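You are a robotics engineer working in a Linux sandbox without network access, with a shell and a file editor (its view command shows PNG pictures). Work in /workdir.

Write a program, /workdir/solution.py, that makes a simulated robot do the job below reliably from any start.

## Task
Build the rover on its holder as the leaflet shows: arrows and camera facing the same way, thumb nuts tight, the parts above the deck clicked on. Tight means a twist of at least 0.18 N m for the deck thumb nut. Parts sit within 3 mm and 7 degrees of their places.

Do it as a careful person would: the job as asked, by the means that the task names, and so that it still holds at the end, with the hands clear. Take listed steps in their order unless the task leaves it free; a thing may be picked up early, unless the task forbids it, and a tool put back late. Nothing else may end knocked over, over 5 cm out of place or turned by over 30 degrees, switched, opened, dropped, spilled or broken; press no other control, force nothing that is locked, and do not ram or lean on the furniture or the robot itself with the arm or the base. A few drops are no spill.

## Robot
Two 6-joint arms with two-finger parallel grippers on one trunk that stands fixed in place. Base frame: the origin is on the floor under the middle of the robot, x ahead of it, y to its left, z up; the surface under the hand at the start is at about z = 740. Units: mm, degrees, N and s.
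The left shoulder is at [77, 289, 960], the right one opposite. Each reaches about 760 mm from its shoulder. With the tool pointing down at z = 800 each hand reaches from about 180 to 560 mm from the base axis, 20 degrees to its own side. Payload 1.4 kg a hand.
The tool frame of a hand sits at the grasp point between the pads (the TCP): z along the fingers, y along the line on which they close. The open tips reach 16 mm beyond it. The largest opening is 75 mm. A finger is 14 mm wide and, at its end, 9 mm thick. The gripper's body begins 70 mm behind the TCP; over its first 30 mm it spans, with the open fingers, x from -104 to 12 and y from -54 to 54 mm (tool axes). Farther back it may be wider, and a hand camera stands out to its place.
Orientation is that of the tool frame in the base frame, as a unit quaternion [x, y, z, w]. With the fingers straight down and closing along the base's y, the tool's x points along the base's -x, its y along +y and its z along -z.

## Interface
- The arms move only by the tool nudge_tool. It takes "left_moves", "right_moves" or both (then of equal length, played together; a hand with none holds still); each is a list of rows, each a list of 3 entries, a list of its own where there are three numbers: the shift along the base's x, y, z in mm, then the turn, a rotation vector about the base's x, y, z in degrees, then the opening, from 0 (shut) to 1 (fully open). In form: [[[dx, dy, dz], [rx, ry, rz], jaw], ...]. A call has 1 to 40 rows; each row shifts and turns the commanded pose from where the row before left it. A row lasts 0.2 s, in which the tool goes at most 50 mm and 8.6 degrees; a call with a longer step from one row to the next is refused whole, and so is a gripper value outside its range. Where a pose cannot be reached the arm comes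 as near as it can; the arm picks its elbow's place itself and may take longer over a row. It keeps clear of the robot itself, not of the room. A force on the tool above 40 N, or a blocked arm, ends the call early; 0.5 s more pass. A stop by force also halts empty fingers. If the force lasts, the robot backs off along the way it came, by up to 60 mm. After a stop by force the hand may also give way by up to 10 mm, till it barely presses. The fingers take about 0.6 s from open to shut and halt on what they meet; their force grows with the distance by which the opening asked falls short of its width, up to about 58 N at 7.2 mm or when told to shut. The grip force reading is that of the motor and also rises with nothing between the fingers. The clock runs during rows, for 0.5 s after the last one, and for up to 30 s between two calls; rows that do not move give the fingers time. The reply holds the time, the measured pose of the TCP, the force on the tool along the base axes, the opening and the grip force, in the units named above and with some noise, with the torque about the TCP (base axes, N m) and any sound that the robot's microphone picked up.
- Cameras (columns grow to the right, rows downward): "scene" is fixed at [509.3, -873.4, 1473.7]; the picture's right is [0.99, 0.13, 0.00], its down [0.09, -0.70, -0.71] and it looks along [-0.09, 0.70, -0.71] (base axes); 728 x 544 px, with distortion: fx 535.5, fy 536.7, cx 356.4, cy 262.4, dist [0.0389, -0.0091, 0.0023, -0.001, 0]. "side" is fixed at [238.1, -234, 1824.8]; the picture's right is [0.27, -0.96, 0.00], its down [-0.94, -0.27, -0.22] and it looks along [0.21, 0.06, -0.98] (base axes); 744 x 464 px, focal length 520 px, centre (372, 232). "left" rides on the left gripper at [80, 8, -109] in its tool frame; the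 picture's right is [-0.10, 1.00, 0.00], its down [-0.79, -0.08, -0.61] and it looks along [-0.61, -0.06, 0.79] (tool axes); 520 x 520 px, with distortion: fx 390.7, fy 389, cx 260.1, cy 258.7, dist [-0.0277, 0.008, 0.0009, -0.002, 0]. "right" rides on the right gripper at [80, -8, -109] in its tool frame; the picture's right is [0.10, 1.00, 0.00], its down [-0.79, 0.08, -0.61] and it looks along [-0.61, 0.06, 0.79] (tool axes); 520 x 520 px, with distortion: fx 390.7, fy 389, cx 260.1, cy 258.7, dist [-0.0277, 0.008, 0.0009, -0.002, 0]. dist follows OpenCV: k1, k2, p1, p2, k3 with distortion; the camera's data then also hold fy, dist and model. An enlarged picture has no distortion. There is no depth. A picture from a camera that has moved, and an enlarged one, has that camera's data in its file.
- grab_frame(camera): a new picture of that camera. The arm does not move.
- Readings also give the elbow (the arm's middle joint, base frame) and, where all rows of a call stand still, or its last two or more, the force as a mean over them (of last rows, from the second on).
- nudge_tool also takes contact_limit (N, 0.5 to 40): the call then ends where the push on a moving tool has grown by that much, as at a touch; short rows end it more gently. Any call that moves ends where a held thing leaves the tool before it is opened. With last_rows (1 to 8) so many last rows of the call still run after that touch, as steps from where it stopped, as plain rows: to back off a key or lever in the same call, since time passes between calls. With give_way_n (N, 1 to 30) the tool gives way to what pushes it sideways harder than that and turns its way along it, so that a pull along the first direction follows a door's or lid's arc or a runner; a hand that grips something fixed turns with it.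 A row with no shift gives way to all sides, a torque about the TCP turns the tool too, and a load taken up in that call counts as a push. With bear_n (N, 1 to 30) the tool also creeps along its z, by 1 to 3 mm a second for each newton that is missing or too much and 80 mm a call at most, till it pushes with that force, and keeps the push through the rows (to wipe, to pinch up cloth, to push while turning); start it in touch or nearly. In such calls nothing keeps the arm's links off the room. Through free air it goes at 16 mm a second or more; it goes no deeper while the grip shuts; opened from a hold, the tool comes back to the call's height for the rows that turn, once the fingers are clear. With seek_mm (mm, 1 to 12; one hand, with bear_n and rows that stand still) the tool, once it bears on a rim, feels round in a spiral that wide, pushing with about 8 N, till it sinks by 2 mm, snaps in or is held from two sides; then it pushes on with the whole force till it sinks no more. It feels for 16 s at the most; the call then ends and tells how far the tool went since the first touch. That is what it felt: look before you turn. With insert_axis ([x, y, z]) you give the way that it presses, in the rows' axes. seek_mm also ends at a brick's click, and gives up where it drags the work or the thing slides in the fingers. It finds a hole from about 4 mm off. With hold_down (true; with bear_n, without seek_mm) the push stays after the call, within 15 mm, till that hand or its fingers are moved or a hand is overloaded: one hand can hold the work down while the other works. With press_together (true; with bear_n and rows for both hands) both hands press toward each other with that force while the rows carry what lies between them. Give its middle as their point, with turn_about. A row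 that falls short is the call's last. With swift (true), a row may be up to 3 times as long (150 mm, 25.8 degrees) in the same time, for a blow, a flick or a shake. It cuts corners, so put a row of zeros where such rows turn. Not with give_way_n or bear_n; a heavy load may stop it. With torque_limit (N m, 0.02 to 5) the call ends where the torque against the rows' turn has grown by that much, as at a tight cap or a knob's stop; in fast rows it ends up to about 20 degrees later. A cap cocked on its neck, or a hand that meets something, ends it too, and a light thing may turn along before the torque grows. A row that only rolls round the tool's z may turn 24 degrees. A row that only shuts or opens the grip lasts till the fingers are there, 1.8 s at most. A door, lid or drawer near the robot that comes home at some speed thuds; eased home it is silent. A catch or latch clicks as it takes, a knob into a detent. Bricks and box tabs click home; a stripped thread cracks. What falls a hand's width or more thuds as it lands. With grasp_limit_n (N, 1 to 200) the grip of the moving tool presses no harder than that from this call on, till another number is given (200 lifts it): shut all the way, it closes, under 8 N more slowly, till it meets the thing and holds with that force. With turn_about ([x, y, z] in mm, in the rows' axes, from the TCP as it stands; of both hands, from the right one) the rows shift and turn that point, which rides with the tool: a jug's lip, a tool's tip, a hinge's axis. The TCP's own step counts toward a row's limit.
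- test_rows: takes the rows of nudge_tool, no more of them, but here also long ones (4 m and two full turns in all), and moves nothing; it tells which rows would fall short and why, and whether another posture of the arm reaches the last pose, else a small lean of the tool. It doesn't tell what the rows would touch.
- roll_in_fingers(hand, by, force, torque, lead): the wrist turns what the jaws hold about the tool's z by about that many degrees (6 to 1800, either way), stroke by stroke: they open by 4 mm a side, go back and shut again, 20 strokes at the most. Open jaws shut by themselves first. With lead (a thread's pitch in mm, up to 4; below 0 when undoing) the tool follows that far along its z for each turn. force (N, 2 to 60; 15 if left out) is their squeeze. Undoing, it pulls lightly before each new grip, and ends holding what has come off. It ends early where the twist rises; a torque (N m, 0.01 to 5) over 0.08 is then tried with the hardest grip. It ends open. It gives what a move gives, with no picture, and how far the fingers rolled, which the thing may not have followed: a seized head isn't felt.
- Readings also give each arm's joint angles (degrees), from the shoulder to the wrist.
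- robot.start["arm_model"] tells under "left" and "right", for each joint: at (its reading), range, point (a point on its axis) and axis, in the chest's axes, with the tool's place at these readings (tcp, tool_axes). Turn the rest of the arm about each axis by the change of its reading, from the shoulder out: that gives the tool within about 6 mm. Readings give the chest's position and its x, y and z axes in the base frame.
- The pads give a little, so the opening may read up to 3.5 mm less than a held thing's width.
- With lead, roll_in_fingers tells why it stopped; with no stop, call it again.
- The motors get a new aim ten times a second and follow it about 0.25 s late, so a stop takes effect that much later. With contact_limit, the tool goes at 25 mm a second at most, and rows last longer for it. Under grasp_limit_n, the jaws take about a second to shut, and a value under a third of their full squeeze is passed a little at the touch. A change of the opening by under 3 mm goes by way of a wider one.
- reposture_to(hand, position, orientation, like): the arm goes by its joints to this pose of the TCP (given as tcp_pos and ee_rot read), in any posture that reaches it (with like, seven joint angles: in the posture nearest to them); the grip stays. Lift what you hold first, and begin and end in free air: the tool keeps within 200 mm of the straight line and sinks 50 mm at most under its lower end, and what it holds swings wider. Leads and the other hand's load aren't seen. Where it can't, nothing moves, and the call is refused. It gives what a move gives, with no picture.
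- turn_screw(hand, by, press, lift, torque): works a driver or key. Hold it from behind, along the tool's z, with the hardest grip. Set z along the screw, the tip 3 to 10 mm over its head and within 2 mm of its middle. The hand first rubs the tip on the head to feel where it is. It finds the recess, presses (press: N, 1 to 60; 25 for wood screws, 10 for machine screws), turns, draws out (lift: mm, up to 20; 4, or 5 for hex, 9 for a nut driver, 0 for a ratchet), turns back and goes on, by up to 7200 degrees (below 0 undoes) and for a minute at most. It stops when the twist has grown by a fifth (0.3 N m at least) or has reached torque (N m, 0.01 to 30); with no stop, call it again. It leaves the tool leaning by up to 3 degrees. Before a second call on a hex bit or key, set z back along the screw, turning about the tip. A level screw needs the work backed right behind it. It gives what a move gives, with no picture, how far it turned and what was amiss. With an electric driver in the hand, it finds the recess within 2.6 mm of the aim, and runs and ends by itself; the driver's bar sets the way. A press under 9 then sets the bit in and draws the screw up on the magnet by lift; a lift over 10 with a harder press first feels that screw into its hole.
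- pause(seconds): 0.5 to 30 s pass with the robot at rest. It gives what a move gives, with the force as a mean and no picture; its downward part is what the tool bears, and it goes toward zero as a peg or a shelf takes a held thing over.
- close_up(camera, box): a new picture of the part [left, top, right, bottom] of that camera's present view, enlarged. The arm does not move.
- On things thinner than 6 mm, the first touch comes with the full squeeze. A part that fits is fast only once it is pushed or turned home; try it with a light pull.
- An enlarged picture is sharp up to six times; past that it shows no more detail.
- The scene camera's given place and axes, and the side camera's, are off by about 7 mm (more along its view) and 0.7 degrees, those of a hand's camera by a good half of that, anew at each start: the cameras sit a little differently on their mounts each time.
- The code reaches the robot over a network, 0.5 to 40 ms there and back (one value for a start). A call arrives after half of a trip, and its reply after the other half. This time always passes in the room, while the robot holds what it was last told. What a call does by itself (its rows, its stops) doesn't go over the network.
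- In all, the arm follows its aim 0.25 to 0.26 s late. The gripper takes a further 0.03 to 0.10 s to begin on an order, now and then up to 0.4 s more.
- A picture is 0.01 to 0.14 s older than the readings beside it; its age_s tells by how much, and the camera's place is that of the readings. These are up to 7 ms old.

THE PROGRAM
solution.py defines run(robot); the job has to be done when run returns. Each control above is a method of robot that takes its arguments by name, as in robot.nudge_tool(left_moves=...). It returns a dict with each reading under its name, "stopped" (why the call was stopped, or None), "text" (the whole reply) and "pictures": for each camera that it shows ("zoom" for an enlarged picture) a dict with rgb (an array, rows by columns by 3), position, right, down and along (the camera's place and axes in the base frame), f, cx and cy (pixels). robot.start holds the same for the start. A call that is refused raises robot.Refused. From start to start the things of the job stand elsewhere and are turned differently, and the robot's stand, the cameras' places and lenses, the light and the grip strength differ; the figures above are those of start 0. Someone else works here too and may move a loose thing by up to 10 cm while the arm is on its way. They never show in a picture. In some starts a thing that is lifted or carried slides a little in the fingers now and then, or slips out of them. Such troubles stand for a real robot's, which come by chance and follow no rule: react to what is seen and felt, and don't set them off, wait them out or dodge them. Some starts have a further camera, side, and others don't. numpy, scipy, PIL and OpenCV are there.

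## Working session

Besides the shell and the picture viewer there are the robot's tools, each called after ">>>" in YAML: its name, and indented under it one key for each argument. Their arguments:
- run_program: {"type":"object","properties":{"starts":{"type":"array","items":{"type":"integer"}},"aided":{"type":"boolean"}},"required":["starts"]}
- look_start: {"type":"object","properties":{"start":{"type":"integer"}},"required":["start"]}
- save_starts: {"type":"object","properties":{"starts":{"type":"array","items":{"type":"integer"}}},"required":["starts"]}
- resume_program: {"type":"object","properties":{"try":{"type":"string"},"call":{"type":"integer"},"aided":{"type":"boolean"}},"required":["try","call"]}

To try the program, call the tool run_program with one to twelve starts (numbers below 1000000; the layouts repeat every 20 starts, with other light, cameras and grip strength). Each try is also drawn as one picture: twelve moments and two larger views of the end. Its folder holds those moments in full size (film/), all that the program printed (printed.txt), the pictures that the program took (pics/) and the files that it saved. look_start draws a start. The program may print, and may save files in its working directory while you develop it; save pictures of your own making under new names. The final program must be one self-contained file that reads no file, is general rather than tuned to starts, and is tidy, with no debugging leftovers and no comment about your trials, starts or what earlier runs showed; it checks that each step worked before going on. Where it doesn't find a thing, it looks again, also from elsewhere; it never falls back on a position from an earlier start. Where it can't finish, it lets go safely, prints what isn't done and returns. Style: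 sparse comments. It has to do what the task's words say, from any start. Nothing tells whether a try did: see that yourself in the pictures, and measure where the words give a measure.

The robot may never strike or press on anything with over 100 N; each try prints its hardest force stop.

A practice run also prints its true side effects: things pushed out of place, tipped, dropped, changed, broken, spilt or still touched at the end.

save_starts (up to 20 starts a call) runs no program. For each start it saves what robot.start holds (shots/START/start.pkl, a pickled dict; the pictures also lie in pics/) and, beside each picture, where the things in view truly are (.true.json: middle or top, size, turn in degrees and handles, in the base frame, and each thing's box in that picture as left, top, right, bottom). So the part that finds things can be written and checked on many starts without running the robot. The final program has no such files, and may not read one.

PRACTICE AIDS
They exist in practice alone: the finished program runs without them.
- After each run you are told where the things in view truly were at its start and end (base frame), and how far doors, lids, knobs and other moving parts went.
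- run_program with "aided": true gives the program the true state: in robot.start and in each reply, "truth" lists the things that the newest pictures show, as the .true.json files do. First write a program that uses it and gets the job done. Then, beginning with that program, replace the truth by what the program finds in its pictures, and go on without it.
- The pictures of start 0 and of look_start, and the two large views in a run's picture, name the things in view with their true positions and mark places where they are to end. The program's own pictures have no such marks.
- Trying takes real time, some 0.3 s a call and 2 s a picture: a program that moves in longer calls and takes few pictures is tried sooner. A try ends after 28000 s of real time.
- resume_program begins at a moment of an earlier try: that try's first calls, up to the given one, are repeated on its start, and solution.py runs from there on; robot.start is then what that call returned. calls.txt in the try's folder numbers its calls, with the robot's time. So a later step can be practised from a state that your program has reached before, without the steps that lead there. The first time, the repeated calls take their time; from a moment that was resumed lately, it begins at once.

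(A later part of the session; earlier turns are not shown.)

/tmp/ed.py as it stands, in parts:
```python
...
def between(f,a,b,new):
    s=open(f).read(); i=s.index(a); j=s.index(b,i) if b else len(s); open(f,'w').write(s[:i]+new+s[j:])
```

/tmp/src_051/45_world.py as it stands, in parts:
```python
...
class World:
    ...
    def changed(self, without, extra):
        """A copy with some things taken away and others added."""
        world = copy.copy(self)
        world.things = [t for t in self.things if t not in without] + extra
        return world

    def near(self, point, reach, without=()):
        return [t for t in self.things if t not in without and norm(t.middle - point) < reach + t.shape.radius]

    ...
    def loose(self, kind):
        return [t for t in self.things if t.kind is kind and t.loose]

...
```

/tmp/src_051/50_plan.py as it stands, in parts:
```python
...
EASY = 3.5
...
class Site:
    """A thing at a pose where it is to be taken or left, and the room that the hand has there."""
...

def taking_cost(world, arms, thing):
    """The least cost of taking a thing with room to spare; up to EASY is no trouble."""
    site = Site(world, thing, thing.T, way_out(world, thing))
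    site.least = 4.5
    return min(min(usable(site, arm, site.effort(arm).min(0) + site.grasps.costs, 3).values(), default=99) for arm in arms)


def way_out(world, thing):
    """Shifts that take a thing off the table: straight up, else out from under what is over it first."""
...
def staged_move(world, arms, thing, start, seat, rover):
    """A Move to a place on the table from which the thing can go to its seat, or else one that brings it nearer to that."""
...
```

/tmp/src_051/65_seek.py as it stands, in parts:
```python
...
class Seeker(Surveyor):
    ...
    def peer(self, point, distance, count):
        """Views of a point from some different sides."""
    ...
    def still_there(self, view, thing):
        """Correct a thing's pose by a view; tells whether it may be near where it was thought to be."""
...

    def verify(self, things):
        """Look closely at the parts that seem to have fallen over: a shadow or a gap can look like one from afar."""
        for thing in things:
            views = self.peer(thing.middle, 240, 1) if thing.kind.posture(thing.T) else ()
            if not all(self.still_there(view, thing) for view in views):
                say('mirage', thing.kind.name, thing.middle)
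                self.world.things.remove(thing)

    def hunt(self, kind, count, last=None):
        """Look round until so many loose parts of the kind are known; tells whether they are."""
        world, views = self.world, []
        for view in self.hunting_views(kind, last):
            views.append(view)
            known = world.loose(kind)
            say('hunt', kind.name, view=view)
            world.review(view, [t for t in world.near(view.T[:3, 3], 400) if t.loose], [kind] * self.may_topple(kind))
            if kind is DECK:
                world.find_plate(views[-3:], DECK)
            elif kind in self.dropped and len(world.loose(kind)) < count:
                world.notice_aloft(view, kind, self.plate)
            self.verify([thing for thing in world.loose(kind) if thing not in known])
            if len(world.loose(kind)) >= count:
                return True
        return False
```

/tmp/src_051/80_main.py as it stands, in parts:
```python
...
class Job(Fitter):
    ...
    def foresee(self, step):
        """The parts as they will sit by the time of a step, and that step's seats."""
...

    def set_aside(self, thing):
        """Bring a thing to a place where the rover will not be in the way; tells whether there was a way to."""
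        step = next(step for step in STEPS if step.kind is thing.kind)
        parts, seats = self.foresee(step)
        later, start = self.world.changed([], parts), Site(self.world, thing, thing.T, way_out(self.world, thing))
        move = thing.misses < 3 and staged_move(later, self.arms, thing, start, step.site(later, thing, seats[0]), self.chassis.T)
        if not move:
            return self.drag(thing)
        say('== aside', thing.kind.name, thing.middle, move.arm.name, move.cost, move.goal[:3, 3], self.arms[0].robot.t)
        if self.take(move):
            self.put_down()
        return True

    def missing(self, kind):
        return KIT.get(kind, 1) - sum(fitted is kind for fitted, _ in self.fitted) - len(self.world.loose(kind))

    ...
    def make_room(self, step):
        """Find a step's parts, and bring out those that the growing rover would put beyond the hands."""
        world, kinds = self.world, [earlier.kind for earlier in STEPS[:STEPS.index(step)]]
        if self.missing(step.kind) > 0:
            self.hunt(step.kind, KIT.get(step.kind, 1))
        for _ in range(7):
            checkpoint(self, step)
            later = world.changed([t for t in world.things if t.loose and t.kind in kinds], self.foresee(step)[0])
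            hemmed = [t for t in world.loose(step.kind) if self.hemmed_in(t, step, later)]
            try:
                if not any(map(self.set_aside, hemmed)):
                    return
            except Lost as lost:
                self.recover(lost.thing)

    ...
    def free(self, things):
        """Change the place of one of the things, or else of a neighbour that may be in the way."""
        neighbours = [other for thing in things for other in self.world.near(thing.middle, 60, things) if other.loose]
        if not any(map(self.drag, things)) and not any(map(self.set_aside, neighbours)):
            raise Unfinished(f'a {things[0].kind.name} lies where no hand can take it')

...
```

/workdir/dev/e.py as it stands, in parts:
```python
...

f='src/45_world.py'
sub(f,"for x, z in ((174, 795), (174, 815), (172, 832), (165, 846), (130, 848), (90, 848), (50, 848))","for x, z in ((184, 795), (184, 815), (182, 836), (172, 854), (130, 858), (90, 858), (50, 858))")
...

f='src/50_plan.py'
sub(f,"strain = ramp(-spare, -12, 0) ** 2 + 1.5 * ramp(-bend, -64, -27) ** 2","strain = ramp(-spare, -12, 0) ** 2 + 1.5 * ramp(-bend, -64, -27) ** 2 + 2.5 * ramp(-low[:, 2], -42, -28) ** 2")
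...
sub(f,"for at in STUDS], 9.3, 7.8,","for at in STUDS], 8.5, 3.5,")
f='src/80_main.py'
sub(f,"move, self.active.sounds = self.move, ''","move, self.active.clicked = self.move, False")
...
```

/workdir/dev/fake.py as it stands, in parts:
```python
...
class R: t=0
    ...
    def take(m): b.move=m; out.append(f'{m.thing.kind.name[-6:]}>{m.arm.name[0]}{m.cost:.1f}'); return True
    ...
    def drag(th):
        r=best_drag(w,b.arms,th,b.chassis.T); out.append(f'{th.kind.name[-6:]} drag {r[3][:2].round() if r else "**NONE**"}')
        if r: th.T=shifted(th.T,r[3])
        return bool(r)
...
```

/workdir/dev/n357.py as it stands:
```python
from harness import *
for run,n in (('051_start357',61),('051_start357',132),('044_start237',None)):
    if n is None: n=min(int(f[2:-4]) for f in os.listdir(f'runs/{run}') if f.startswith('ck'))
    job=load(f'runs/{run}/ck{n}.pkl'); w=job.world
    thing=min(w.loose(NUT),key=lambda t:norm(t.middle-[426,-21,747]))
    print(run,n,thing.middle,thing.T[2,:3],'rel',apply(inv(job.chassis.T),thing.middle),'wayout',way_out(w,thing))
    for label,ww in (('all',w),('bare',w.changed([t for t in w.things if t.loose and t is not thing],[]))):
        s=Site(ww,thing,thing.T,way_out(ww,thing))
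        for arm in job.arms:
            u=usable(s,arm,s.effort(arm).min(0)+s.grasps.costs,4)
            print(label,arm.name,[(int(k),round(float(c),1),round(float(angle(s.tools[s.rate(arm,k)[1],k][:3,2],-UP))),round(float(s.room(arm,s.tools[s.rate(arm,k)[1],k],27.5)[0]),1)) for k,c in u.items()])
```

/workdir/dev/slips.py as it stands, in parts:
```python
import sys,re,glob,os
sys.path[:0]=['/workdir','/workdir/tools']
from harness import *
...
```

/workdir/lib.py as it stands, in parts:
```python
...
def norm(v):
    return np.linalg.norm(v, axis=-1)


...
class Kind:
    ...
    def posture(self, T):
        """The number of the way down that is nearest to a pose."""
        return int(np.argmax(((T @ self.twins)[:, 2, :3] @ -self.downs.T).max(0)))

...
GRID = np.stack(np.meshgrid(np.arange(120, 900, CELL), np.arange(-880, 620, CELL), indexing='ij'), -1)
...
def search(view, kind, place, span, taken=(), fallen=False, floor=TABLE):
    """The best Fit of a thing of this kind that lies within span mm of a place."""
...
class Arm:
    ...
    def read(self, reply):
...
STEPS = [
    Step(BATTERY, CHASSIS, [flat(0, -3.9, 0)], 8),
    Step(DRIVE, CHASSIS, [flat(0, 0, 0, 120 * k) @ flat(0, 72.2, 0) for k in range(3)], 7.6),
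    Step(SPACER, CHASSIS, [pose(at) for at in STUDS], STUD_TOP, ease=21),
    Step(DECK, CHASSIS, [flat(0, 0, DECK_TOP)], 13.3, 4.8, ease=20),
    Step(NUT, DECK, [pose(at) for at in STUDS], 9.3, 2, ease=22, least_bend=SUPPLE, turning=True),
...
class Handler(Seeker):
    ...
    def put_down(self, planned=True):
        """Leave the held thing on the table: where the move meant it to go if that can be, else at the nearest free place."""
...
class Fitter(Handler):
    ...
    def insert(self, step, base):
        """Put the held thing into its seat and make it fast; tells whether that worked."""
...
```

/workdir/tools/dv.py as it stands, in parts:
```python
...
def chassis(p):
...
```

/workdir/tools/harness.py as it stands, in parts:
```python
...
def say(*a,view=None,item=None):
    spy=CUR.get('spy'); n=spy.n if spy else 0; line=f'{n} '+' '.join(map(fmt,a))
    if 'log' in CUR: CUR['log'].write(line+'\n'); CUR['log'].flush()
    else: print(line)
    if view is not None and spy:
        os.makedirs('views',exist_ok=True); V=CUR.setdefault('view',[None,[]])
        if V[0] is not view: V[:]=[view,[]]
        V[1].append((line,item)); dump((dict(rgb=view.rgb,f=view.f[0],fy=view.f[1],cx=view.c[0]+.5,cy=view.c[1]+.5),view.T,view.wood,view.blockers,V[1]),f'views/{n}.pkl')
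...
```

```bash
cd /workdir; sed -i "s/('051_start357',61)/('051_start357',59),('051_start357',70),('051_start357',82)/" dev/n357.py; ./py dev/n357.py; sed -n 1,22p <(grep -A22 "== aside thumb" runs/044_start237/say.txt) | cut -c1-130
```

```text
051_start357 59 [425.76 -20.65 747.38] [-0. -0.  1.] rel [-99.92 -26.13 -22.62] wayout [array([-10.  ,  17.32,   1.5 ]), array([-10.  ,  17.32,  39.5 ])]
all left []
all right []
bare left []
bare right [(75, 3.0, 22, 2.0), (76, 2.0, 30, 3.7), (123, 3.3, 26, 3.0), (124, 2.5, 34, 5.0)]
051_start357 70 [383.23 -48.69 758.63] [-0.98  0.01 -0.22] rel [-72.27 -68.91 -11.37] wayout [array([ 0.,  0., 38.])]
all left []
all right []
bare left []
bare right []
051_start357 82 [426.39 -21.17 747.22] [ 0. -0.  1.] rel [-99.39 -25.51 -22.78] wayout [array([-10.  ,  17.32,   1.5 ]), array([-10.  ,  17.32,  39.5 ])]
all left []
all right []
bare left []
bare right [(75, 2.8, 23, 2.8), (76, 1.9, 30, 4.0), (122, 5.0, 19, 2.0), (123, 3.1, 26, 3.6)]
051_start357 132 [424.16 -30.99 742.45] [-0.34 -0.31 -0.89] rel [-89.59 -27.82 -27.55] wayout [array([-16.  ,  27.71,   1.5 ]), array([-16.  ,  27.71,  39.5 ])]
all left []
all right []
bare left []
bare right []
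044_start237 59 [425.89 -16.03 747.49] [-0. -0.  1.] rel [-101.96  -24.39  -22.51] wayout [array([-5.18, 19.32,  1.5 ]), array([-5.18, 19.32, 39.5 ])]
all left []
all right [(26, 3.3, 15, 2.0), (74, 3.7, 15, 2.0), (265, 5.5, 11, 2.0)]
bare left []
bare right [(26, 3.3, 15, 2.0), (27, 1.9, 23, 1.6), (74, 3.7, 15, 2.0), (75, 1.7, 23, 4.0)]
59 == aside thumb nut [425.9 -16.0 747.5] right 4.67 [408.0 56.0 740.0] 111.20
63 base [-0.5 0.3 0.7 -0.1 -0.1 -0.1] 0.73 0.34
63 refit thumb nut [-2.5 -1.2 0.2 -0.0 -0.0 3.8] 0.97 0.92 0.54
63 refit battery [-1.5 -2.1 0.9 0.2 0.5 0.7] 0.78 0.98 1.00
65 base [-0.2 0.2 -0.0 0.1 -0.1 0.0] 0.80 0.32
65 at grasp [-0.2 -0.1 17.3 -0.1 0.2 -0.2] 0.97 0.97 1.07
67 at grasp [1.0 -0.1 0.8 -0.2 -0.2 0.3] 0.96 0.96 0.74
69 closed -1.40
72 hold [1.4 -0.1 0.2 0.0 -0.4 0.0] 0.84 0.96 0.94
73    at [-0.0 0.7 1.3 0.2 -0.0 0.5]
76 == battery [492.1 44.1 751.1] right seat 0 1.30 22.46 22.50 165.90 False
78 base [0.1 0.2 0.5 -0.1 0.1 -0.2] 0.74 0.21
78 refit battery [2.1 -0.2 -1.1 -0.0 0.3 0.1] 0.92 0.98 1.00
78 refit wheel rest [-3.2 1.3 -1.0 -0.4 0.0 0.1] 0.72 0.95 0.71
80 base [0.1 0.3 0.5 -0.1 0.1 -0.4] 0.76 0.15
80 at grasp [3.6 3.0 14.7 -0.7 -0.5 0.1] 0.89 0.96 -1.69
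82 at grasp [-0.6 0.6 -1.3 -0.1 -0.3 0.2] 0.91 0.93 -0.85
84 closed -1.10
88 hold [-0.2 0.0 -3.0 -0.1 0.0 -0.1] 0.95 0.91 0.99
90 hold [-0.9 0.2 -1.8 0.1 -0.1 -0.1] 0.95 0.93 0.99
91    at [1.4 0.8 0.7 -0.3 -0.4 0.3]
96 base [0.4 -0.2 -0.5 -0.1 0.0 -0.1] 0.67 1.00
```

```bash
cd /workdir; cat > /tmp/st.py <<'E'
import re,glob,collections
out=collections.defaultdict(list)
for f in sorted(glob.glob('runs/03[5-9]*/say.txt')+glob.glob('runs/0[45]*/say.txt')):
    L=open(f).read().split('\n')
    for i,l in enumerate(L):
        m=re.match(r'(\d+) noticed (.*?) \[(.*?)\] \[(.*?)\] ([\d.]+) ([\d.]+)',l)
        if not m: continue
        p=list(map(float,m[3].split())); z=float(m[4].split()[2]); k=m[2]
        if z>0.6 or (k=='spacer' and z<-.6): continue
        nxt=[re.search(r'\[(.*)\] ([\d.]+) ([\d.]+) ([\d.]+)',x) for x in L[i+1:i+60] if f'refit {k} ' in x][:1]
        s=''
        for n in nxt:
            d=list(map(float,n[1].split()))[:3]; s=f'{n[2]}/{sum(x*x for x in d)**.5:.0f}'
        out['gap' if p[1]>425 else k].append(f'{m[5]}>{s}')
for k,v in out.items(): print(k,' '.join(v[:45]))
E
python3 /tmp/st.py
```

```text
gap 0.83>0.92/6 0.68>0.57/4 0.76> 0.61> 0.59>0.49/9 0.58>0.26/18 0.62>0.26/18 0.65>0.04/17 0.70>0.04/17 0.62>0.19/17 0.62>0.19/17 0.61>0.41/17 0.59>0.47/16 0.62>0.47/16 0.62>0.49/10 0.59>0.49/10 0.63>0.33/7 0.58>0.30/28 0.71>0.39/18 0.59>0.15/20 0.67>0.44/15 0.58>0.14/26 0.87>0.39/23 0.69>0.40/16 0.60>0.15/21 0.57>0.14/24 0.98>0.39/22 0.84>0.38/21 0.80>0.15/21 0.61>0.41/17 0.98>0.40/22 0.59>0.23/31 0.83>0.53/22
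thumb nut 1.00> 0.98> 0.76>0.93/8 0.98>0.96/1 0.56>0.80/3 0.56> 0.83>0.84/12 1.00>1.00/4 0.81>0.54/12 0.69>0.38/14 0.78>0.38/14 0.73>0.72/4 0.80>1.00/4 0.70>0.12/17 0.90>0.36/22 0.82>0.36/22 0.72>0.13/13 0.81>0.90/2 0.83>0.08/28 0.74>0.74/27 0.96>0.34/23 0.79>0.53/22
wheel drive 0.85> 0.75>0.76/3 0.83>0.82/2
camera 0.57>0.16/22 0.55>0.00/20 0.76>0.00/20 0.55>0.00/18 0.79>0.00/18 0.68>0.00/8 0.63>0.70/13 0.74>0.72/4 0.64>0.12/21 0.69>0.12/21 0.64>0.53/7 0.61>0.70/2 0.58>0.70/2 0.66>0.77/4 0.59>0.08/20 0.79>0.08/20 0.71>0.30/15 0.74>0.17/9 0.64>1.00/12 0.78>0.12/22 0.60>0.12/22 0.91>0.66/6 0.56>0.66/6 0.55>0.66/6 0.85>0.83/8 0.59>0.03/12 0.60>0.40/22
mast 0.92>0.77/4 0.92>
spacer 0.84>0.98/4 0.98>0.82/4 0.96>0.97/6
```

```bash
cd /workdir/src; cat > /tmp/e2.py <<'E'
import sys; sys.path.insert(0,'/workdir/tools'); from ed import *
between('65_seek.py','    def verify(self, things):','    def hunt(self, kind','''    def steady(self, thing):
        """Tells whether closer views keep a part at one place: from afar, a shadow or a gap can look like a fallen part."""
        moved = 0
        for view in self.peer(thing.middle, 240, 3):
            before = thing.middle
            if not self.still_there(view, thing):
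                return False
            moved = norm(thing.middle - before)
            if moved < 12:
                break
        return moved < 12

''')
sub('65_seek.py','''            self.verify([thing for thing in world.loose(kind) if thing not in known])
''','''            for thing in world.loose(kind):
                if thing not in known and kind.posture(thing.T) and not self.steady(thing):
                    say('mirage', kind.name, thing.middle)
                    world.things.remove(thing)
''')
sub('45_world.py','''    def near(self, point, reach, without=()):''','''    def keeping_clear(self, point, reach):
        """A copy in which nothing is put down near a point."""
        world = copy.copy(self)
        world.open_table = np.minimum(self.open_table, norm(GRID - point[:2]) - reach)
        return world

    def near(self, point, reach, without=()):''')
between('50_plan.py','def taking_cost(world, arms, thing):','    return min(min(usable','''def taking_cost(world, arms, thing, spare=4.5):
    """The least cost of taking a thing with room to spare; up to EASY is no trouble."""
    site = Site(world, thing, thing.T, way_out(world, thing))
    site.least = spare
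''')
between('80_main.py','    def set_aside(self, thing):','    def missing(self, kind):','''    def set_aside(self, thing, world=None):
        """Carry a thing to a place where the rover will not be in the way; tells whether there was a way to."""
        step = next(step for step in STEPS if step.kind is thing.kind)
        parts, seats = self.foresee(step)
        later, start = (world or self.world).changed([], parts), Site(self.world, thing, thing.T, way_out(self.world, thing))
        move = thing.misses < 3 and staged_move(later, self.arms, thing, start, step.site(later, thing, seats[0]), self.chassis.T)
        if not move:
            return False
        say('== aside', thing.kind.name, thing.middle, move.arm.name, move.cost, move.goal[:3, 3], self.arms[0].robot.t)
        if self.take(move):
            self.put_down()
        return True

    def clear_round(self, thing):
        """Set aside a neighbour that keeps the hands from a thing; tells whether there was one."""
        world = self.world
        near = sorted((t for t in world.near(thing.middle, 110, [thing]) if t.loose), key=lambda t: norm(t.middle - thing.middle))
        for count in range(len(near) + 1):
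            if taking_cost(world.changed(near[:count], []), self.arms, thing, 2.5) < 5:
                say('clear round', thing.kind.name, count)
                return count > 0 and self.set_aside(near[count - 1], world.keeping_clear(thing.middle, 110))
        return False

    def bring_out(self, thing):
        return self.set_aside(thing) or self.clear_round(thing) or self.drag(thing)

''')
sub('80_main.py','if not any(map(self.set_aside, hemmed)):','if not any(map(self.bring_out, hemmed)):')
sub('80_main.py','''        if not any(map(self.drag, things)) and not any(map(self.set_aside, neighbours)):
''','''        ways = ((self.clear_round, things), (self.drag, things), (self.bring_out, neighbours))
        if not any(way(thing) for way, chosen in ways for thing in chosen):
''')
E
python3 /tmp/e2.py; cd ..; tools/build.sh; cat dev/fake.py; grep -n "set_aside" src/*.py
```

```text
# offline: planning part of make_room for all layouts
from harness import *
sys.path.insert(0,'dev'); from worlds import world
class R: t=0
for s in map(int,sys.argv[1:]):
    b=world(s); w=b.world; out=[]; t0=time.time(); lib.say=lambda *a,**k:None
    for a in b.arms: a.robot=R
    short={k.name:n-len(w.loose(k)) for k,n in KIT.items() if n!=len(w.loose(k))}
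    if short: out.append(str(short))
    if s==6: print([t.middle for t in w.loose(NUT)],b.chassis.T[:3,3])
    def take(m): b.move=m; out.append(f'{m.thing.kind.name[-6:]}>{m.arm.name[0]}{m.cost:.1f}'); return True
    def put(planned=True): b.move.thing.T=b.move.goal
    def drag(th):
        r=best_drag(w,b.arms,th,b.chassis.T); out.append(f'{th.kind.name[-6:]} drag {r[3][:2].round() if r else "**NONE**"}')
        if r: th.T=shifted(th.T,r[3])
        return bool(r)
    b.take,b.put_down,b.drag=take,put,drag; b.hunt=lambda *a,**k:False
    for st in STEPS[1:]: b.make_room(st)
    out.append(f'| {time.time()-t0:.0f}s |'); n=0
    try:
      for st in STEPS:
        for i in range(12):
            seats=b.open_seats(st)
            if not seats: break
            m,k=choose(w,b.arms,st,w.loose(st.kind),seats,b.chassis.T)
            if m is None: b.free(w.loose(st.kind)); continue
            n+=1; m.thing.T=m.goal
            if m.cost>4.4: out.append(f'{st.kind.name[-6:]} c{m.cost:.1f}')
            if k is not None: m.thing.T=seats[k]; m.thing.loose=False; b.fitted[st.kind,k]=m.thing
        else: out.append('**LOOP**'); break
    except Unfinished as e: out.append(f'**{e}**')
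    print(s,n,f'{time.time()-t0:.0f}s','; '.join(out),flush=True)
src/80_main.py:22:    def set_aside(self, thing, world=None):
src/80_main.py:42:                return count > 0 and self.set_aside(near[count - 1], world.keeping_clear(thing.middle, 110))
src/80_main.py:46:        return self.set_aside(thing) or self.clear_round(thing) or self.drag(thing)
```

```bash
cd /workdir; ls; ls src tools dev; wc -l src/*.py; cat resume.txt 2>/dev/null | tail -5
```

```text
__pycache__
dev
lib.py
pics
py
resume.txt
runs
shots
solution.py
src
start0
tools
v
dev:
bias.py
cal2.pkl
calls.py
collect.py
contact.py
d.py
drift.py
e.py
f.py
fake.py
fallen.py
features.py
fitp.py
flip.py
fric.py
full.py
gaps.py
gauges.py
ident.py
models.py
n357.py
plans.py
pulls.py
reshape.py
seated.py
seated2.py
show.py
slips.py
snaps.py
stock.py
stock2.py
t.py
t1.py
t2.py
t3.py
trans.py
worlds.py

src:
10_base.py
20_shape.py
25_parts.py
30_fit.py
35_table.py
40_arm.py
45_world.py
50_plan.py
55_steps.py
60_survey.py
65_seek.py
70_skills.py
75_fit_in.py
80_main.py

tools:
__pycache__
aims.py
build.sh
calls.py
dev0.py
digest.py
dv.py
ed.py
final.py
harness.py
kin0.py
lay.py
mont.py
plot.py
show.py
tidy_045.py
zs.py
    89 src/10_base.py
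   137 src/20_shape.py
   149 src/25_parts.py
   256 src/30_fit.py
   168 src/35_table.py
   316 src/40_arm.py
   173 src/45_world.py
   446 src/50_plan.py
    55 src/55_steps.py
   146 src/60_survey.py
   140 src/65_seek.py
   221 src/70_skills.py
   232 src/75_fit_in.py
   204 src/80_main.py
  2732 total
017_start14 54
017_start18 54
046_start347 66
046_start347 82
046_start347 66
```

```bash
cd /workdir; diff -r /tmp/src_051 src
```

```text
diff -r /tmp/src_051/45_world.py src/45_world.py
40a41,46
>     def keeping_clear(self, point, reach):
>         """A copy in which nothing is put down near a point."""
>         world = copy.copy(self)
>         world.open_table = np.minimum(self.open_table, norm(GRID - point[:2]) - reach)
>         return world
> 
diff -r /tmp/src_051/50_plan.py src/50_plan.py
200c200
< def taking_cost(world, arms, thing):
---
> def taking_cost(world, arms, thing, spare=4.5):
203c203
<     site.least = 4.5
---
>     site.least = spare
diff -r /tmp/src_051/65_seek.py src/65_seek.py
108,114c108,118
<     def verify(self, things):
<         """Look closely at the parts that seem to have fallen over: a shadow or a gap can look like one from afar."""
<         for thing in things:
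<             views = self.peer(thing.middle, 240, 1) if thing.kind.posture(thing.T) else ()
<             if not all(self.still_there(view, thing) for view in views):
<                 say('mirage', thing.kind.name, thing.middle)
<                 self.world.things.remove(thing)
---
>     def steady(self, thing):
>         """Tells whether closer views keep a part at one place: from afar, a shadow or a gap can look like a fallen part."""
>         moved = 0
>         for view in self.peer(thing.middle, 240, 3):
>             before = thing.middle
>             if not self.still_there(view, thing):
>                 return False
>             moved = norm(thing.middle - before)
>             if moved < 12:
>                 break
>         return moved < 12
128c132,135
<             self.verify([thing for thing in world.loose(kind) if thing not in known])
---
>             for thing in world.loose(kind):
>                 if thing not in known and kind.posture(thing.T) and not self.steady(thing):
>                     say('mirage', kind.name, thing.middle)
>                     world.things.remove(thing)
diff -r /tmp/src_051/80_main.py src/80_main.py
22,23c22,23
<     def set_aside(self, thing):
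<         """Bring a thing to a place where the rover will not be in the way; tells whether there was a way to."""
---
>     def set_aside(self, thing, world=None):
>         """Carry a thing to a place where the rover will not be in the way; tells whether there was a way to."""
26c26
<         later, start = self.world.changed([], parts), Site(self.world, thing, thing.T, way_out(self.world, thing))
---
>         later, start = (world or self.world).changed([], parts), Site(self.world, thing, thing.T, way_out(self.world, thing))
29c29
<             return self.drag(thing)
---
>             return False
34a35,47
>     def clear_round(self, thing):
>         """Set aside a neighbour that keeps the hands from a thing; tells whether there was one."""
>         world = self.world
>         near = sorted((t for t in world.near(thing.middle, 110, [thing]) if t.loose), key=lambda t: norm(t.middle - thing.middle))
>         for count in range(len(near) + 1):
>             if taking_cost(world.changed(near[:count], []), self.arms, thing, 2.5) < 5:
>                 say('clear round', thing.kind.name, count)
>                 return count > 0 and self.set_aside(near[count - 1], world.keeping_clear(thing.middle, 110))
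>         return False
> 
>     def bring_out(self, thing):
>         return self.set_aside(thing) or self.clear_round(thing) or self.drag(thing)
> 
55c68
<                 if not any(map(self.set_aside, hemmed)):
---
>                 if not any(map(self.bring_out, hemmed)):
70c83,84
<         if not any(map(self.drag, things)) and not any(map(self.set_aside, neighbours)):
---
>         ways = ((self.clear_round, things), (self.drag, things), (self.bring_out, neighbours))
>         if not any(way(thing) for way, chosen in ways for thing in chosen):
```

```bash
cd /workdir; cat src/80_main.py; cat dev/n357.py; cat dev/fake.py; cat /tmp/stub.py; cat tools/harness.py
```

```text
# ---------------------------------------------------------------- the job

class Job(Fitter):
    tries = 0

    def base_of(self, step):
        return self.chassis if step.base is CHASSIS else self.fitted[step.base, 0]

    def open_seats(self, step):
        return {k: self.base_of(step).T @ seat for k, seat in enumerate(step.seats) if (step.kind, k) not in self.fitted}

    def foresee(self, step):
        """The parts as they will sit by the time of a step, and that step's seats."""
        bases, parts = {CHASSIS: self.chassis.T}, []
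        for earlier in STEPS:
            seats = bases[earlier.base] @ np.array(earlier.seats)
            if earlier is step:
                return parts, seats
            bases[earlier.kind] = seats[0]
            parts += [Thing(earlier.kind, T) for T in seats]

    def set_aside(self, thing, world=None):
        """Carry a thing to a place where the rover will not be in the way; tells whether there was a way to."""
        step = next(step for step in STEPS if step.kind is thing.kind)
        parts, seats = self.foresee(step)
        later, start = (world or self.world).changed([], parts), Site(self.world, thing, thing.T, way_out(self.world, thing))
        move = thing.misses < 3 and staged_move(later, self.arms, thing, start, step.site(later, thing, seats[0]), self.chassis.T)
        if not move:
            return False
        say('== aside', thing.kind.name, thing.middle, move.arm.name, move.cost, move.goal[:3, 3], self.arms[0].robot.t)
        if self.take(move):
            self.put_down()
        return True

    def clear_round(self, thing):
        """Set aside a neighbour that keeps the hands from a thing; tells whether there was one."""
        world = self.world
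        near = sorted((t for t in world.near(thing.middle, 110, [thing]) if t.loose), key=lambda t: norm(t.middle - thing.middle))
        for count in range(len(near) + 1):
            if taking_cost(world.changed(near[:count], []), self.arms, thing, 2.5) < 5:
                say('clear round', thing.kind.name, count)
                return count > 0 and self.set_aside(near[count - 1], world.keeping_clear(thing.middle, 110))
        return False

    def bring_out(self, thing):
        return self.set_aside(thing) or self.clear_round(thing) or self.drag(thing)

    def missing(self, kind):
        return KIT.get(kind, 1) - sum(fitted is kind for fitted, _ in self.fitted) - len(self.world.loose(kind))

    def hemmed_in(self, thing, step, later):
        distance = norm((thing.middle - self.chassis.middle)[:2])
        if distance > 260 or distance < 145 and step.base is not CHASSIS:
            return distance < 145
        cost = taking_cost(later, self.arms, thing)
        return cost > EASY and (distance < 180 or cost > taking_cost(self.world, self.arms, thing) + 1)

    def make_room(self, step):
        """Find a step's parts, and bring out those that the growing rover would put beyond the hands."""
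        world, kinds = self.world, [earlier.kind for earlier in STEPS[:STEPS.index(step)]]
        if self.missing(step.kind) > 0:
            self.hunt(step.kind, KIT.get(step.kind, 1))
        for _ in range(7):
            checkpoint(self, step)
            later = world.changed([t for t in world.things if t.loose and t.kind in kinds], self.foresee(step)[0])
            hemmed = [t for t in world.loose(step.kind) if self.hemmed_in(t, step, later)]
            try:
                if not any(map(self.bring_out, hemmed)):
                    return
            except Lost as lost:
                self.recover(lost.thing)

    def recover(self, thing):
        say('LOST', thing.kind.name, thing.middle)
        if norm((thing.middle - self.plate.middle)[:2]) < 230:
            self.check_rover()
        if self.missing(thing.kind) > 0:
            self.hunt(thing.kind, len(self.world.loose(thing.kind)) + 1, thing.middle)

    def free(self, things):
        """Change the place of one of the things, or else of a neighbour that may be in the way."""
        neighbours = [other for thing in things for other in self.world.near(thing.middle, 60, things) if other.loose]
        ways = ((self.clear_round, things), (self.drag, things), (self.bring_out, neighbours))
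        if not any(way(thing) for way, chosen in ways for thing in chosen):
            raise Unfinished(f'a {things[0].kind.name} lies where no hand can take it')

    def advance(self, step):
        """Fit one part, or at least bring it where it can be fitted from."""
        world, base, seats = self.world, self.base_of(step), self.open_seats(step)
        if not world.loose(step.kind) and not self.hunt(step.kind, 1):
            raise Unfinished(f'a {step.kind.name} was not found')
        things = world.loose(step.kind)
        move, k = half_done(world, self.arms, step, things, seats)
        started = move is not None
        if not started:
            if step.kind is CAMERA:
                self.find_lens(things[0])
            move, k = choose(world, self.arms, step, things, seats, self.chassis.T)
            if move is None or move.thing.misses > 2:
                return self.free(things if move is None else [move.thing])
        thing = move.thing
        say('==', step.kind.name, thing.middle, move.arm.name, 'seat', k, move.cost, angle((thing.T @ move.grasp)[:3, 2], -UP), angle((move.goal @ move.grasp)[:3, 2], -UP), self.arms[0].robot.t, started)
        if step.kind is DECK and k is not None:
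            self.rehearse(step, base, move)
        if not (self.grip(move) if started else self.take(move)):
            return None
        if k is None:
            return self.put_down()
        if started and self.finish_off(step, base) or self.insert(step, base):
            self.let_go()
            thing.T = seats[k]
            if self.active.sound != 'pop':
                thing.loose, self.fitted[step.kind, k] = False, thing
                for arm in self.arms:
                    arm.sound, arm.clicks = None, 0
            return None
        thing.failures.append(self.move.goal @ self.move.grasp)
        self.put_down(planned=False)
        return self.check_rover()

    def finish_off(self, step, base):
        """Make a part fast that was found on its seat, or else lift it off that."""
        move, self.active.sound = self.move, None
        move.goal = min(move.goal @ step.kind.twins, key=lambda T: norm(pose_twist(inv(T) @ self.held.T)[3:]))
        if self.make_fast(step, base, move.goal):
            return True
        self.withdraw(step, move.goal)
        return False

    def inspect(self, plate):
        """Look over the parts on a plate, and count out again those that are not in their seats."""
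        world = self.world
        unseen = {key: t for key, t in self.fitted.items() if t.middle[2] > plate.T[2, 3] and t is not plate}
        for view in self.peer(plate.middle + 20 * UP, 300, 6):
            T = self.sight(view, plate, plate.T)
            for key, thing in list(unseen.items()) if T is not None else ():
                seat, others = T @ inv(plate.T) @ thing.T, world.bodies(thing.middle, 130, [thing])
                fit = refine(view, thing.shape, seat, information(seat, 1.5, 1.5), blockers=others)
                say('inspect', thing.kind.name, pose_twist(inv(seat) @ fit.T), fit.found, fit.match, fit.seen, view=view, item=(thing.shape, fit.T))
                if fit.found > 0.45 and fit.match > 0.55 and fit.seen > 0.4 and close(seat, fit.T, 3.5, 6):
                    del unseen[key]
            if not unseen:
                break
        for key in unseen:
            say('NOT SEATED', key[0].name)
            self.lose(self.fitted.pop(key))
        return not unseen

    def carry_out(self, step):
        while self.open_seats(step):
            checkpoint(self, step)
            self.tries += 1
            if self.tries > 24 + 3 * len(self.fitted):
                raise Unfinished(f'the {step.kind.name} could not be fitted')
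            try:
                self.advance(step)
            except Lost as lost:
                self.recover(lost.thing)

    def build(self):
        for step in STEPS[1:]:
            self.make_room(step)
        for steps in (STEPS[:3], STEPS[3:]):
            for _ in range(3):
                for step in steps:
                    self.carry_out(step)
                if self.inspect(self.plate):
                    break
            else:
                raise Unfinished('not all parts were seen in their seats')

    def clear_hands(self):
        """Leave what is held where it is fast, or else on the table, and draw the arm back."""
        if self.held and norm((self.held.T - self.move.goal)[:3, 3]) < 25 and self.bears_pull():
            self.let_go()
        elif self.held:
            self.put_down(planned=False)
        if self.active:
            self.travel(self.active, PARK)

    def left_to_do(self):
        counts = {step.kind.name: sum((step.kind, k) not in self.fitted for k in range(len(step.seats))) for step in STEPS}
        return ', '.join(f'{count} x {name}' for name, count in counts.items() if count)


def attempt(action):
    """Tells whether the action ran to its end."""
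    try:
        action()
    except Exception as problem:
        say('FAILED', traceback.format_exc())
        print(f'Interrupted: {problem}')
        return False
    return True


def run(robot):
    job = Job(robot)
    if attempt(job.survey):
        for _ in range(3):
            if attempt(job.build) or not attempt(job.clear_hands) or not attempt(job.check_rover):
                break
    attempt(job.clear_hands)
    print(f'Not fitted: {job.left_to_do()}.' if job.left_to_do() else 'The rover is built.')
from harness import *
for run,n in (('051_start357',59),('051_start357',70),('051_start357',82),('051_start357',132),('044_start237',None)):
    if n is None: n=min(int(f[2:-4]) for f in os.listdir(f'runs/{run}') if f.startswith('ck'))
    job=load(f'runs/{run}/ck{n}.pkl'); w=job.world
    thing=min(w.loose(NUT),key=lambda t:norm(t.middle-[426,-21,747]))
    print(run,n,thing.middle,thing.T[2,:3],'rel',apply(inv(job.chassis.T),thing.middle),'wayout',way_out(w,thing))
    for label,ww in (('all',w),('bare',w.changed([t for t in w.things if t.loose and t is not thing],[]))):
        s=Site(ww,thing,thing.T,way_out(ww,thing))
        for arm in job.arms:
            u=usable(s,arm,s.effort(arm).min(0)+s.grasps.costs,4)
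            print(label,arm.name,[(int(k),round(float(c),1),round(float(angle(s.tools[s.rate(arm,k)[1],k][:3,2],-UP))),round(float(s.room(arm,s.tools[s.rate(arm,k)[1],k],27.5)[0]),1)) for k,c in u.items()])
# offline: planning part of make_room for all layouts
from harness import *
sys.path.insert(0,'dev'); from worlds import world
class R: t=0
for s in map(int,sys.argv[1:]):
    b=world(s); w=b.world; out=[]; t0=time.time(); lib.say=lambda *a,**k:None
    for a in b.arms: a.robot=R
    short={k.name:n-len(w.loose(k)) for k,n in KIT.items() if n!=len(w.loose(k))}
    if short: out.append(str(short))
    if s==6: print([t.middle for t in w.loose(NUT)],b.chassis.T[:3,3])
    def take(m): b.move=m; out.append(f'{m.thing.kind.name[-6:]}>{m.arm.name[0]}{m.cost:.1f}'); return True
    def put(planned=True): b.move.thing.T=b.move.goal
    def drag(th):
        r=best_drag(w,b.arms,th,b.chassis.T); out.append(f'{th.kind.name[-6:]} drag {r[3][:2].round() if r else "**NONE**"}')
        if r: th.T=shifted(th.T,r[3])
        return bool(r)
    b.take,b.put_down,b.drag=take,put,drag; b.hunt=lambda *a,**k:False
    for st in STEPS[1:]: b.make_room(st)
    out.append(f'| {time.time()-t0:.0f}s |'); n=0
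    try:
      for st in STEPS:
        for i in range(12):
            seats=b.open_seats(st)
            if not seats: break
            m,k=choose(w,b.arms,st,w.loose(st.kind),seats,b.chassis.T)
            if m is None: b.free(w.loose(st.kind)); continue
            n+=1; m.thing.T=m.goal
            if m.cost>4.4: out.append(f'{st.kind.name[-6:]} c{m.cost:.1f}')
            if k is not None: m.thing.T=seats[k]; m.thing.loose=False; b.fitted[st.kind,k]=m.thing
        else: out.append('**LOOP**'); break
    except Unfinished as e: out.append(f'**{e}**')
    print(s,n,f'{time.time()-t0:.0f}s','; '.join(out),flush=True)
import sys; sys.path[:0]=['/workdir','/workdir/tools']
from harness import *
import resource
def run(robot):
    CUR['log']=open('say.txt','w'); spy=CUR['spy']=Spy(robot)
    try: lib.run(spy)
    finally: finish(); print('rss',resource.getrusage(0).ru_maxrss//1024)
import sys,os,pickle,copyreg,time,json,traceback,io
import lib
from lib import *
np.set_printoptions(suppress=True,precision=2,linewidth=170)
NAMED={k:v for k,v in vars(lib).items() if isinstance(v,Kind)}
NAMED.update({k+'.shape':v.shape for k,v in list(NAMED.items())})
IDS={id(v):k for k,v in NAMED.items()}
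class Pk(pickle.Pickler):
    def persistent_id(self,o):
        if isinstance(o,Spy): return 'robot'
        return IDS.get(id(o))
def dump(o,f):
    with open(f,'wb') as h: Pk(h).dump(o)
def load(f,robot=None):
    class U(pickle.Unpickler):
        def persistent_load(self,k): return robot if k=='robot' else NAMED[k]
    return U(open(f,'rb')).load()
class Spy:
    def __init__(s,robot,n=0): s.r=robot; s.n=n; s.start=robot.start; s.Refused=robot.Refused; s.t=robot.start.get('time',0); s.log=[]
    def __getattr__(s,k):
        f=getattr(s.r,k)
        def g(**kw):
            if s.n>1450: raise SystemExit('dev budget')
            s.n+=1; r=f(**kw); s.t=r.get('time',s.t); s.last=r if 'left_tcp_pos' in r else s.last
            s.log.append((s.n,k,kw,{a:b for a,b in r.items() if a!='pictures'}))
            if k not in('close_up','grab_frame') and heard(r['text']): say(k,'TEXT',heard(r['text']))
            return r
        return g
CUR={}
START=int(os.getcwd().split('start')[1]) if '_start' in os.getcwd() else None
def fmt(x):
    if isinstance(x,np.ndarray): return '['+' '.join(f'{v:.1f}' for v in x.ravel())+']'
    return f'{x:.2f}' if isinstance(x,(float,np.floating)) else str(x)
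def say(*a,view=None,item=None):
    spy=CUR.get('spy'); n=spy.n if spy else 0; line=f'{n} '+' '.join(map(fmt,a))
    if 'log' in CUR: CUR['log'].write(line+'\n'); CUR['log'].flush()
    else: print(line)
    if view is not None and spy:
        os.makedirs('views',exist_ok=True); V=CUR.setdefault('view',[None,[]])
        if V[0] is not view: V[:]=[view,[]]
        V[1].append((line,item)); dump((dict(rgb=view.rgb,f=view.f[0],fy=view.f[1],cx=view.c[0]+.5,cy=view.c[1]+.5),view.T,view.wood,view.blockers,V[1]),f'views/{n}.pkl')
def checkpoint(job,step=None):
    if 'spy' in CUR: dump(job,f"ck{CUR['spy'].n}.pkl")
def heard(t): return ' '.join(l for l in t.split('\n') if not l.startswith(('left_','right_','left joints','right joints','time','chest','stops so')))[:400]
lib.traceback=traceback; lib.heard=heard; lib.say=say; lib.checkpoint=checkpoint
def getview(run,n):
    p,T,w,bl,items=load(f'/workdir/runs/{run}/views/{n}.pkl'); return View(p,T,w,bl),items
def begin(robot):
    """a Job, fresh or from the checkpoint named in /workdir/resume.txt (run call)"""
    CUR['log']=open('say.txt','w')
    if robot.start['time']>0:
        run,n=[l.split() for l in open('/workdir/resume.txt') if l.split()[0].endswith(f'start{START}')][-1]; spy=CUR['spy']=Spy(robot,int(n)); f=f'/workdir/runs/{run}/ck{n}.pkl'
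        if os.path.exists(f): job=load(f,spy)
        else:
            job=load(f"/tmp/w{run.split('start')[1]}.pkl",spy)
        job.__class__=Job; job.__dict__.setdefault('fitted',{}); job.__dict__.setdefault('held',None); job.__dict__.setdefault('hold',None)
        for a in job.arms:
            a.robot=spy; a.sound=None; a.read(robot.start); a.__dict__.pop('sag',None); a.__dict__.setdefault('load',(0.,np.zeros(3)))
    else:
        spy=CUR['spy']=Spy(robot); job=Job(spy); job.survey()
    return job
def finish():
    spy=CUR['spy']; dump(spy.log,'calls.pkl'); print('calls',spy.n,'cpu',round(time.process_time()))

lib.Arm.drift=np.zeros(3); lib.Surveyor.dropped=set()
lib.Arm.clicks=0
```

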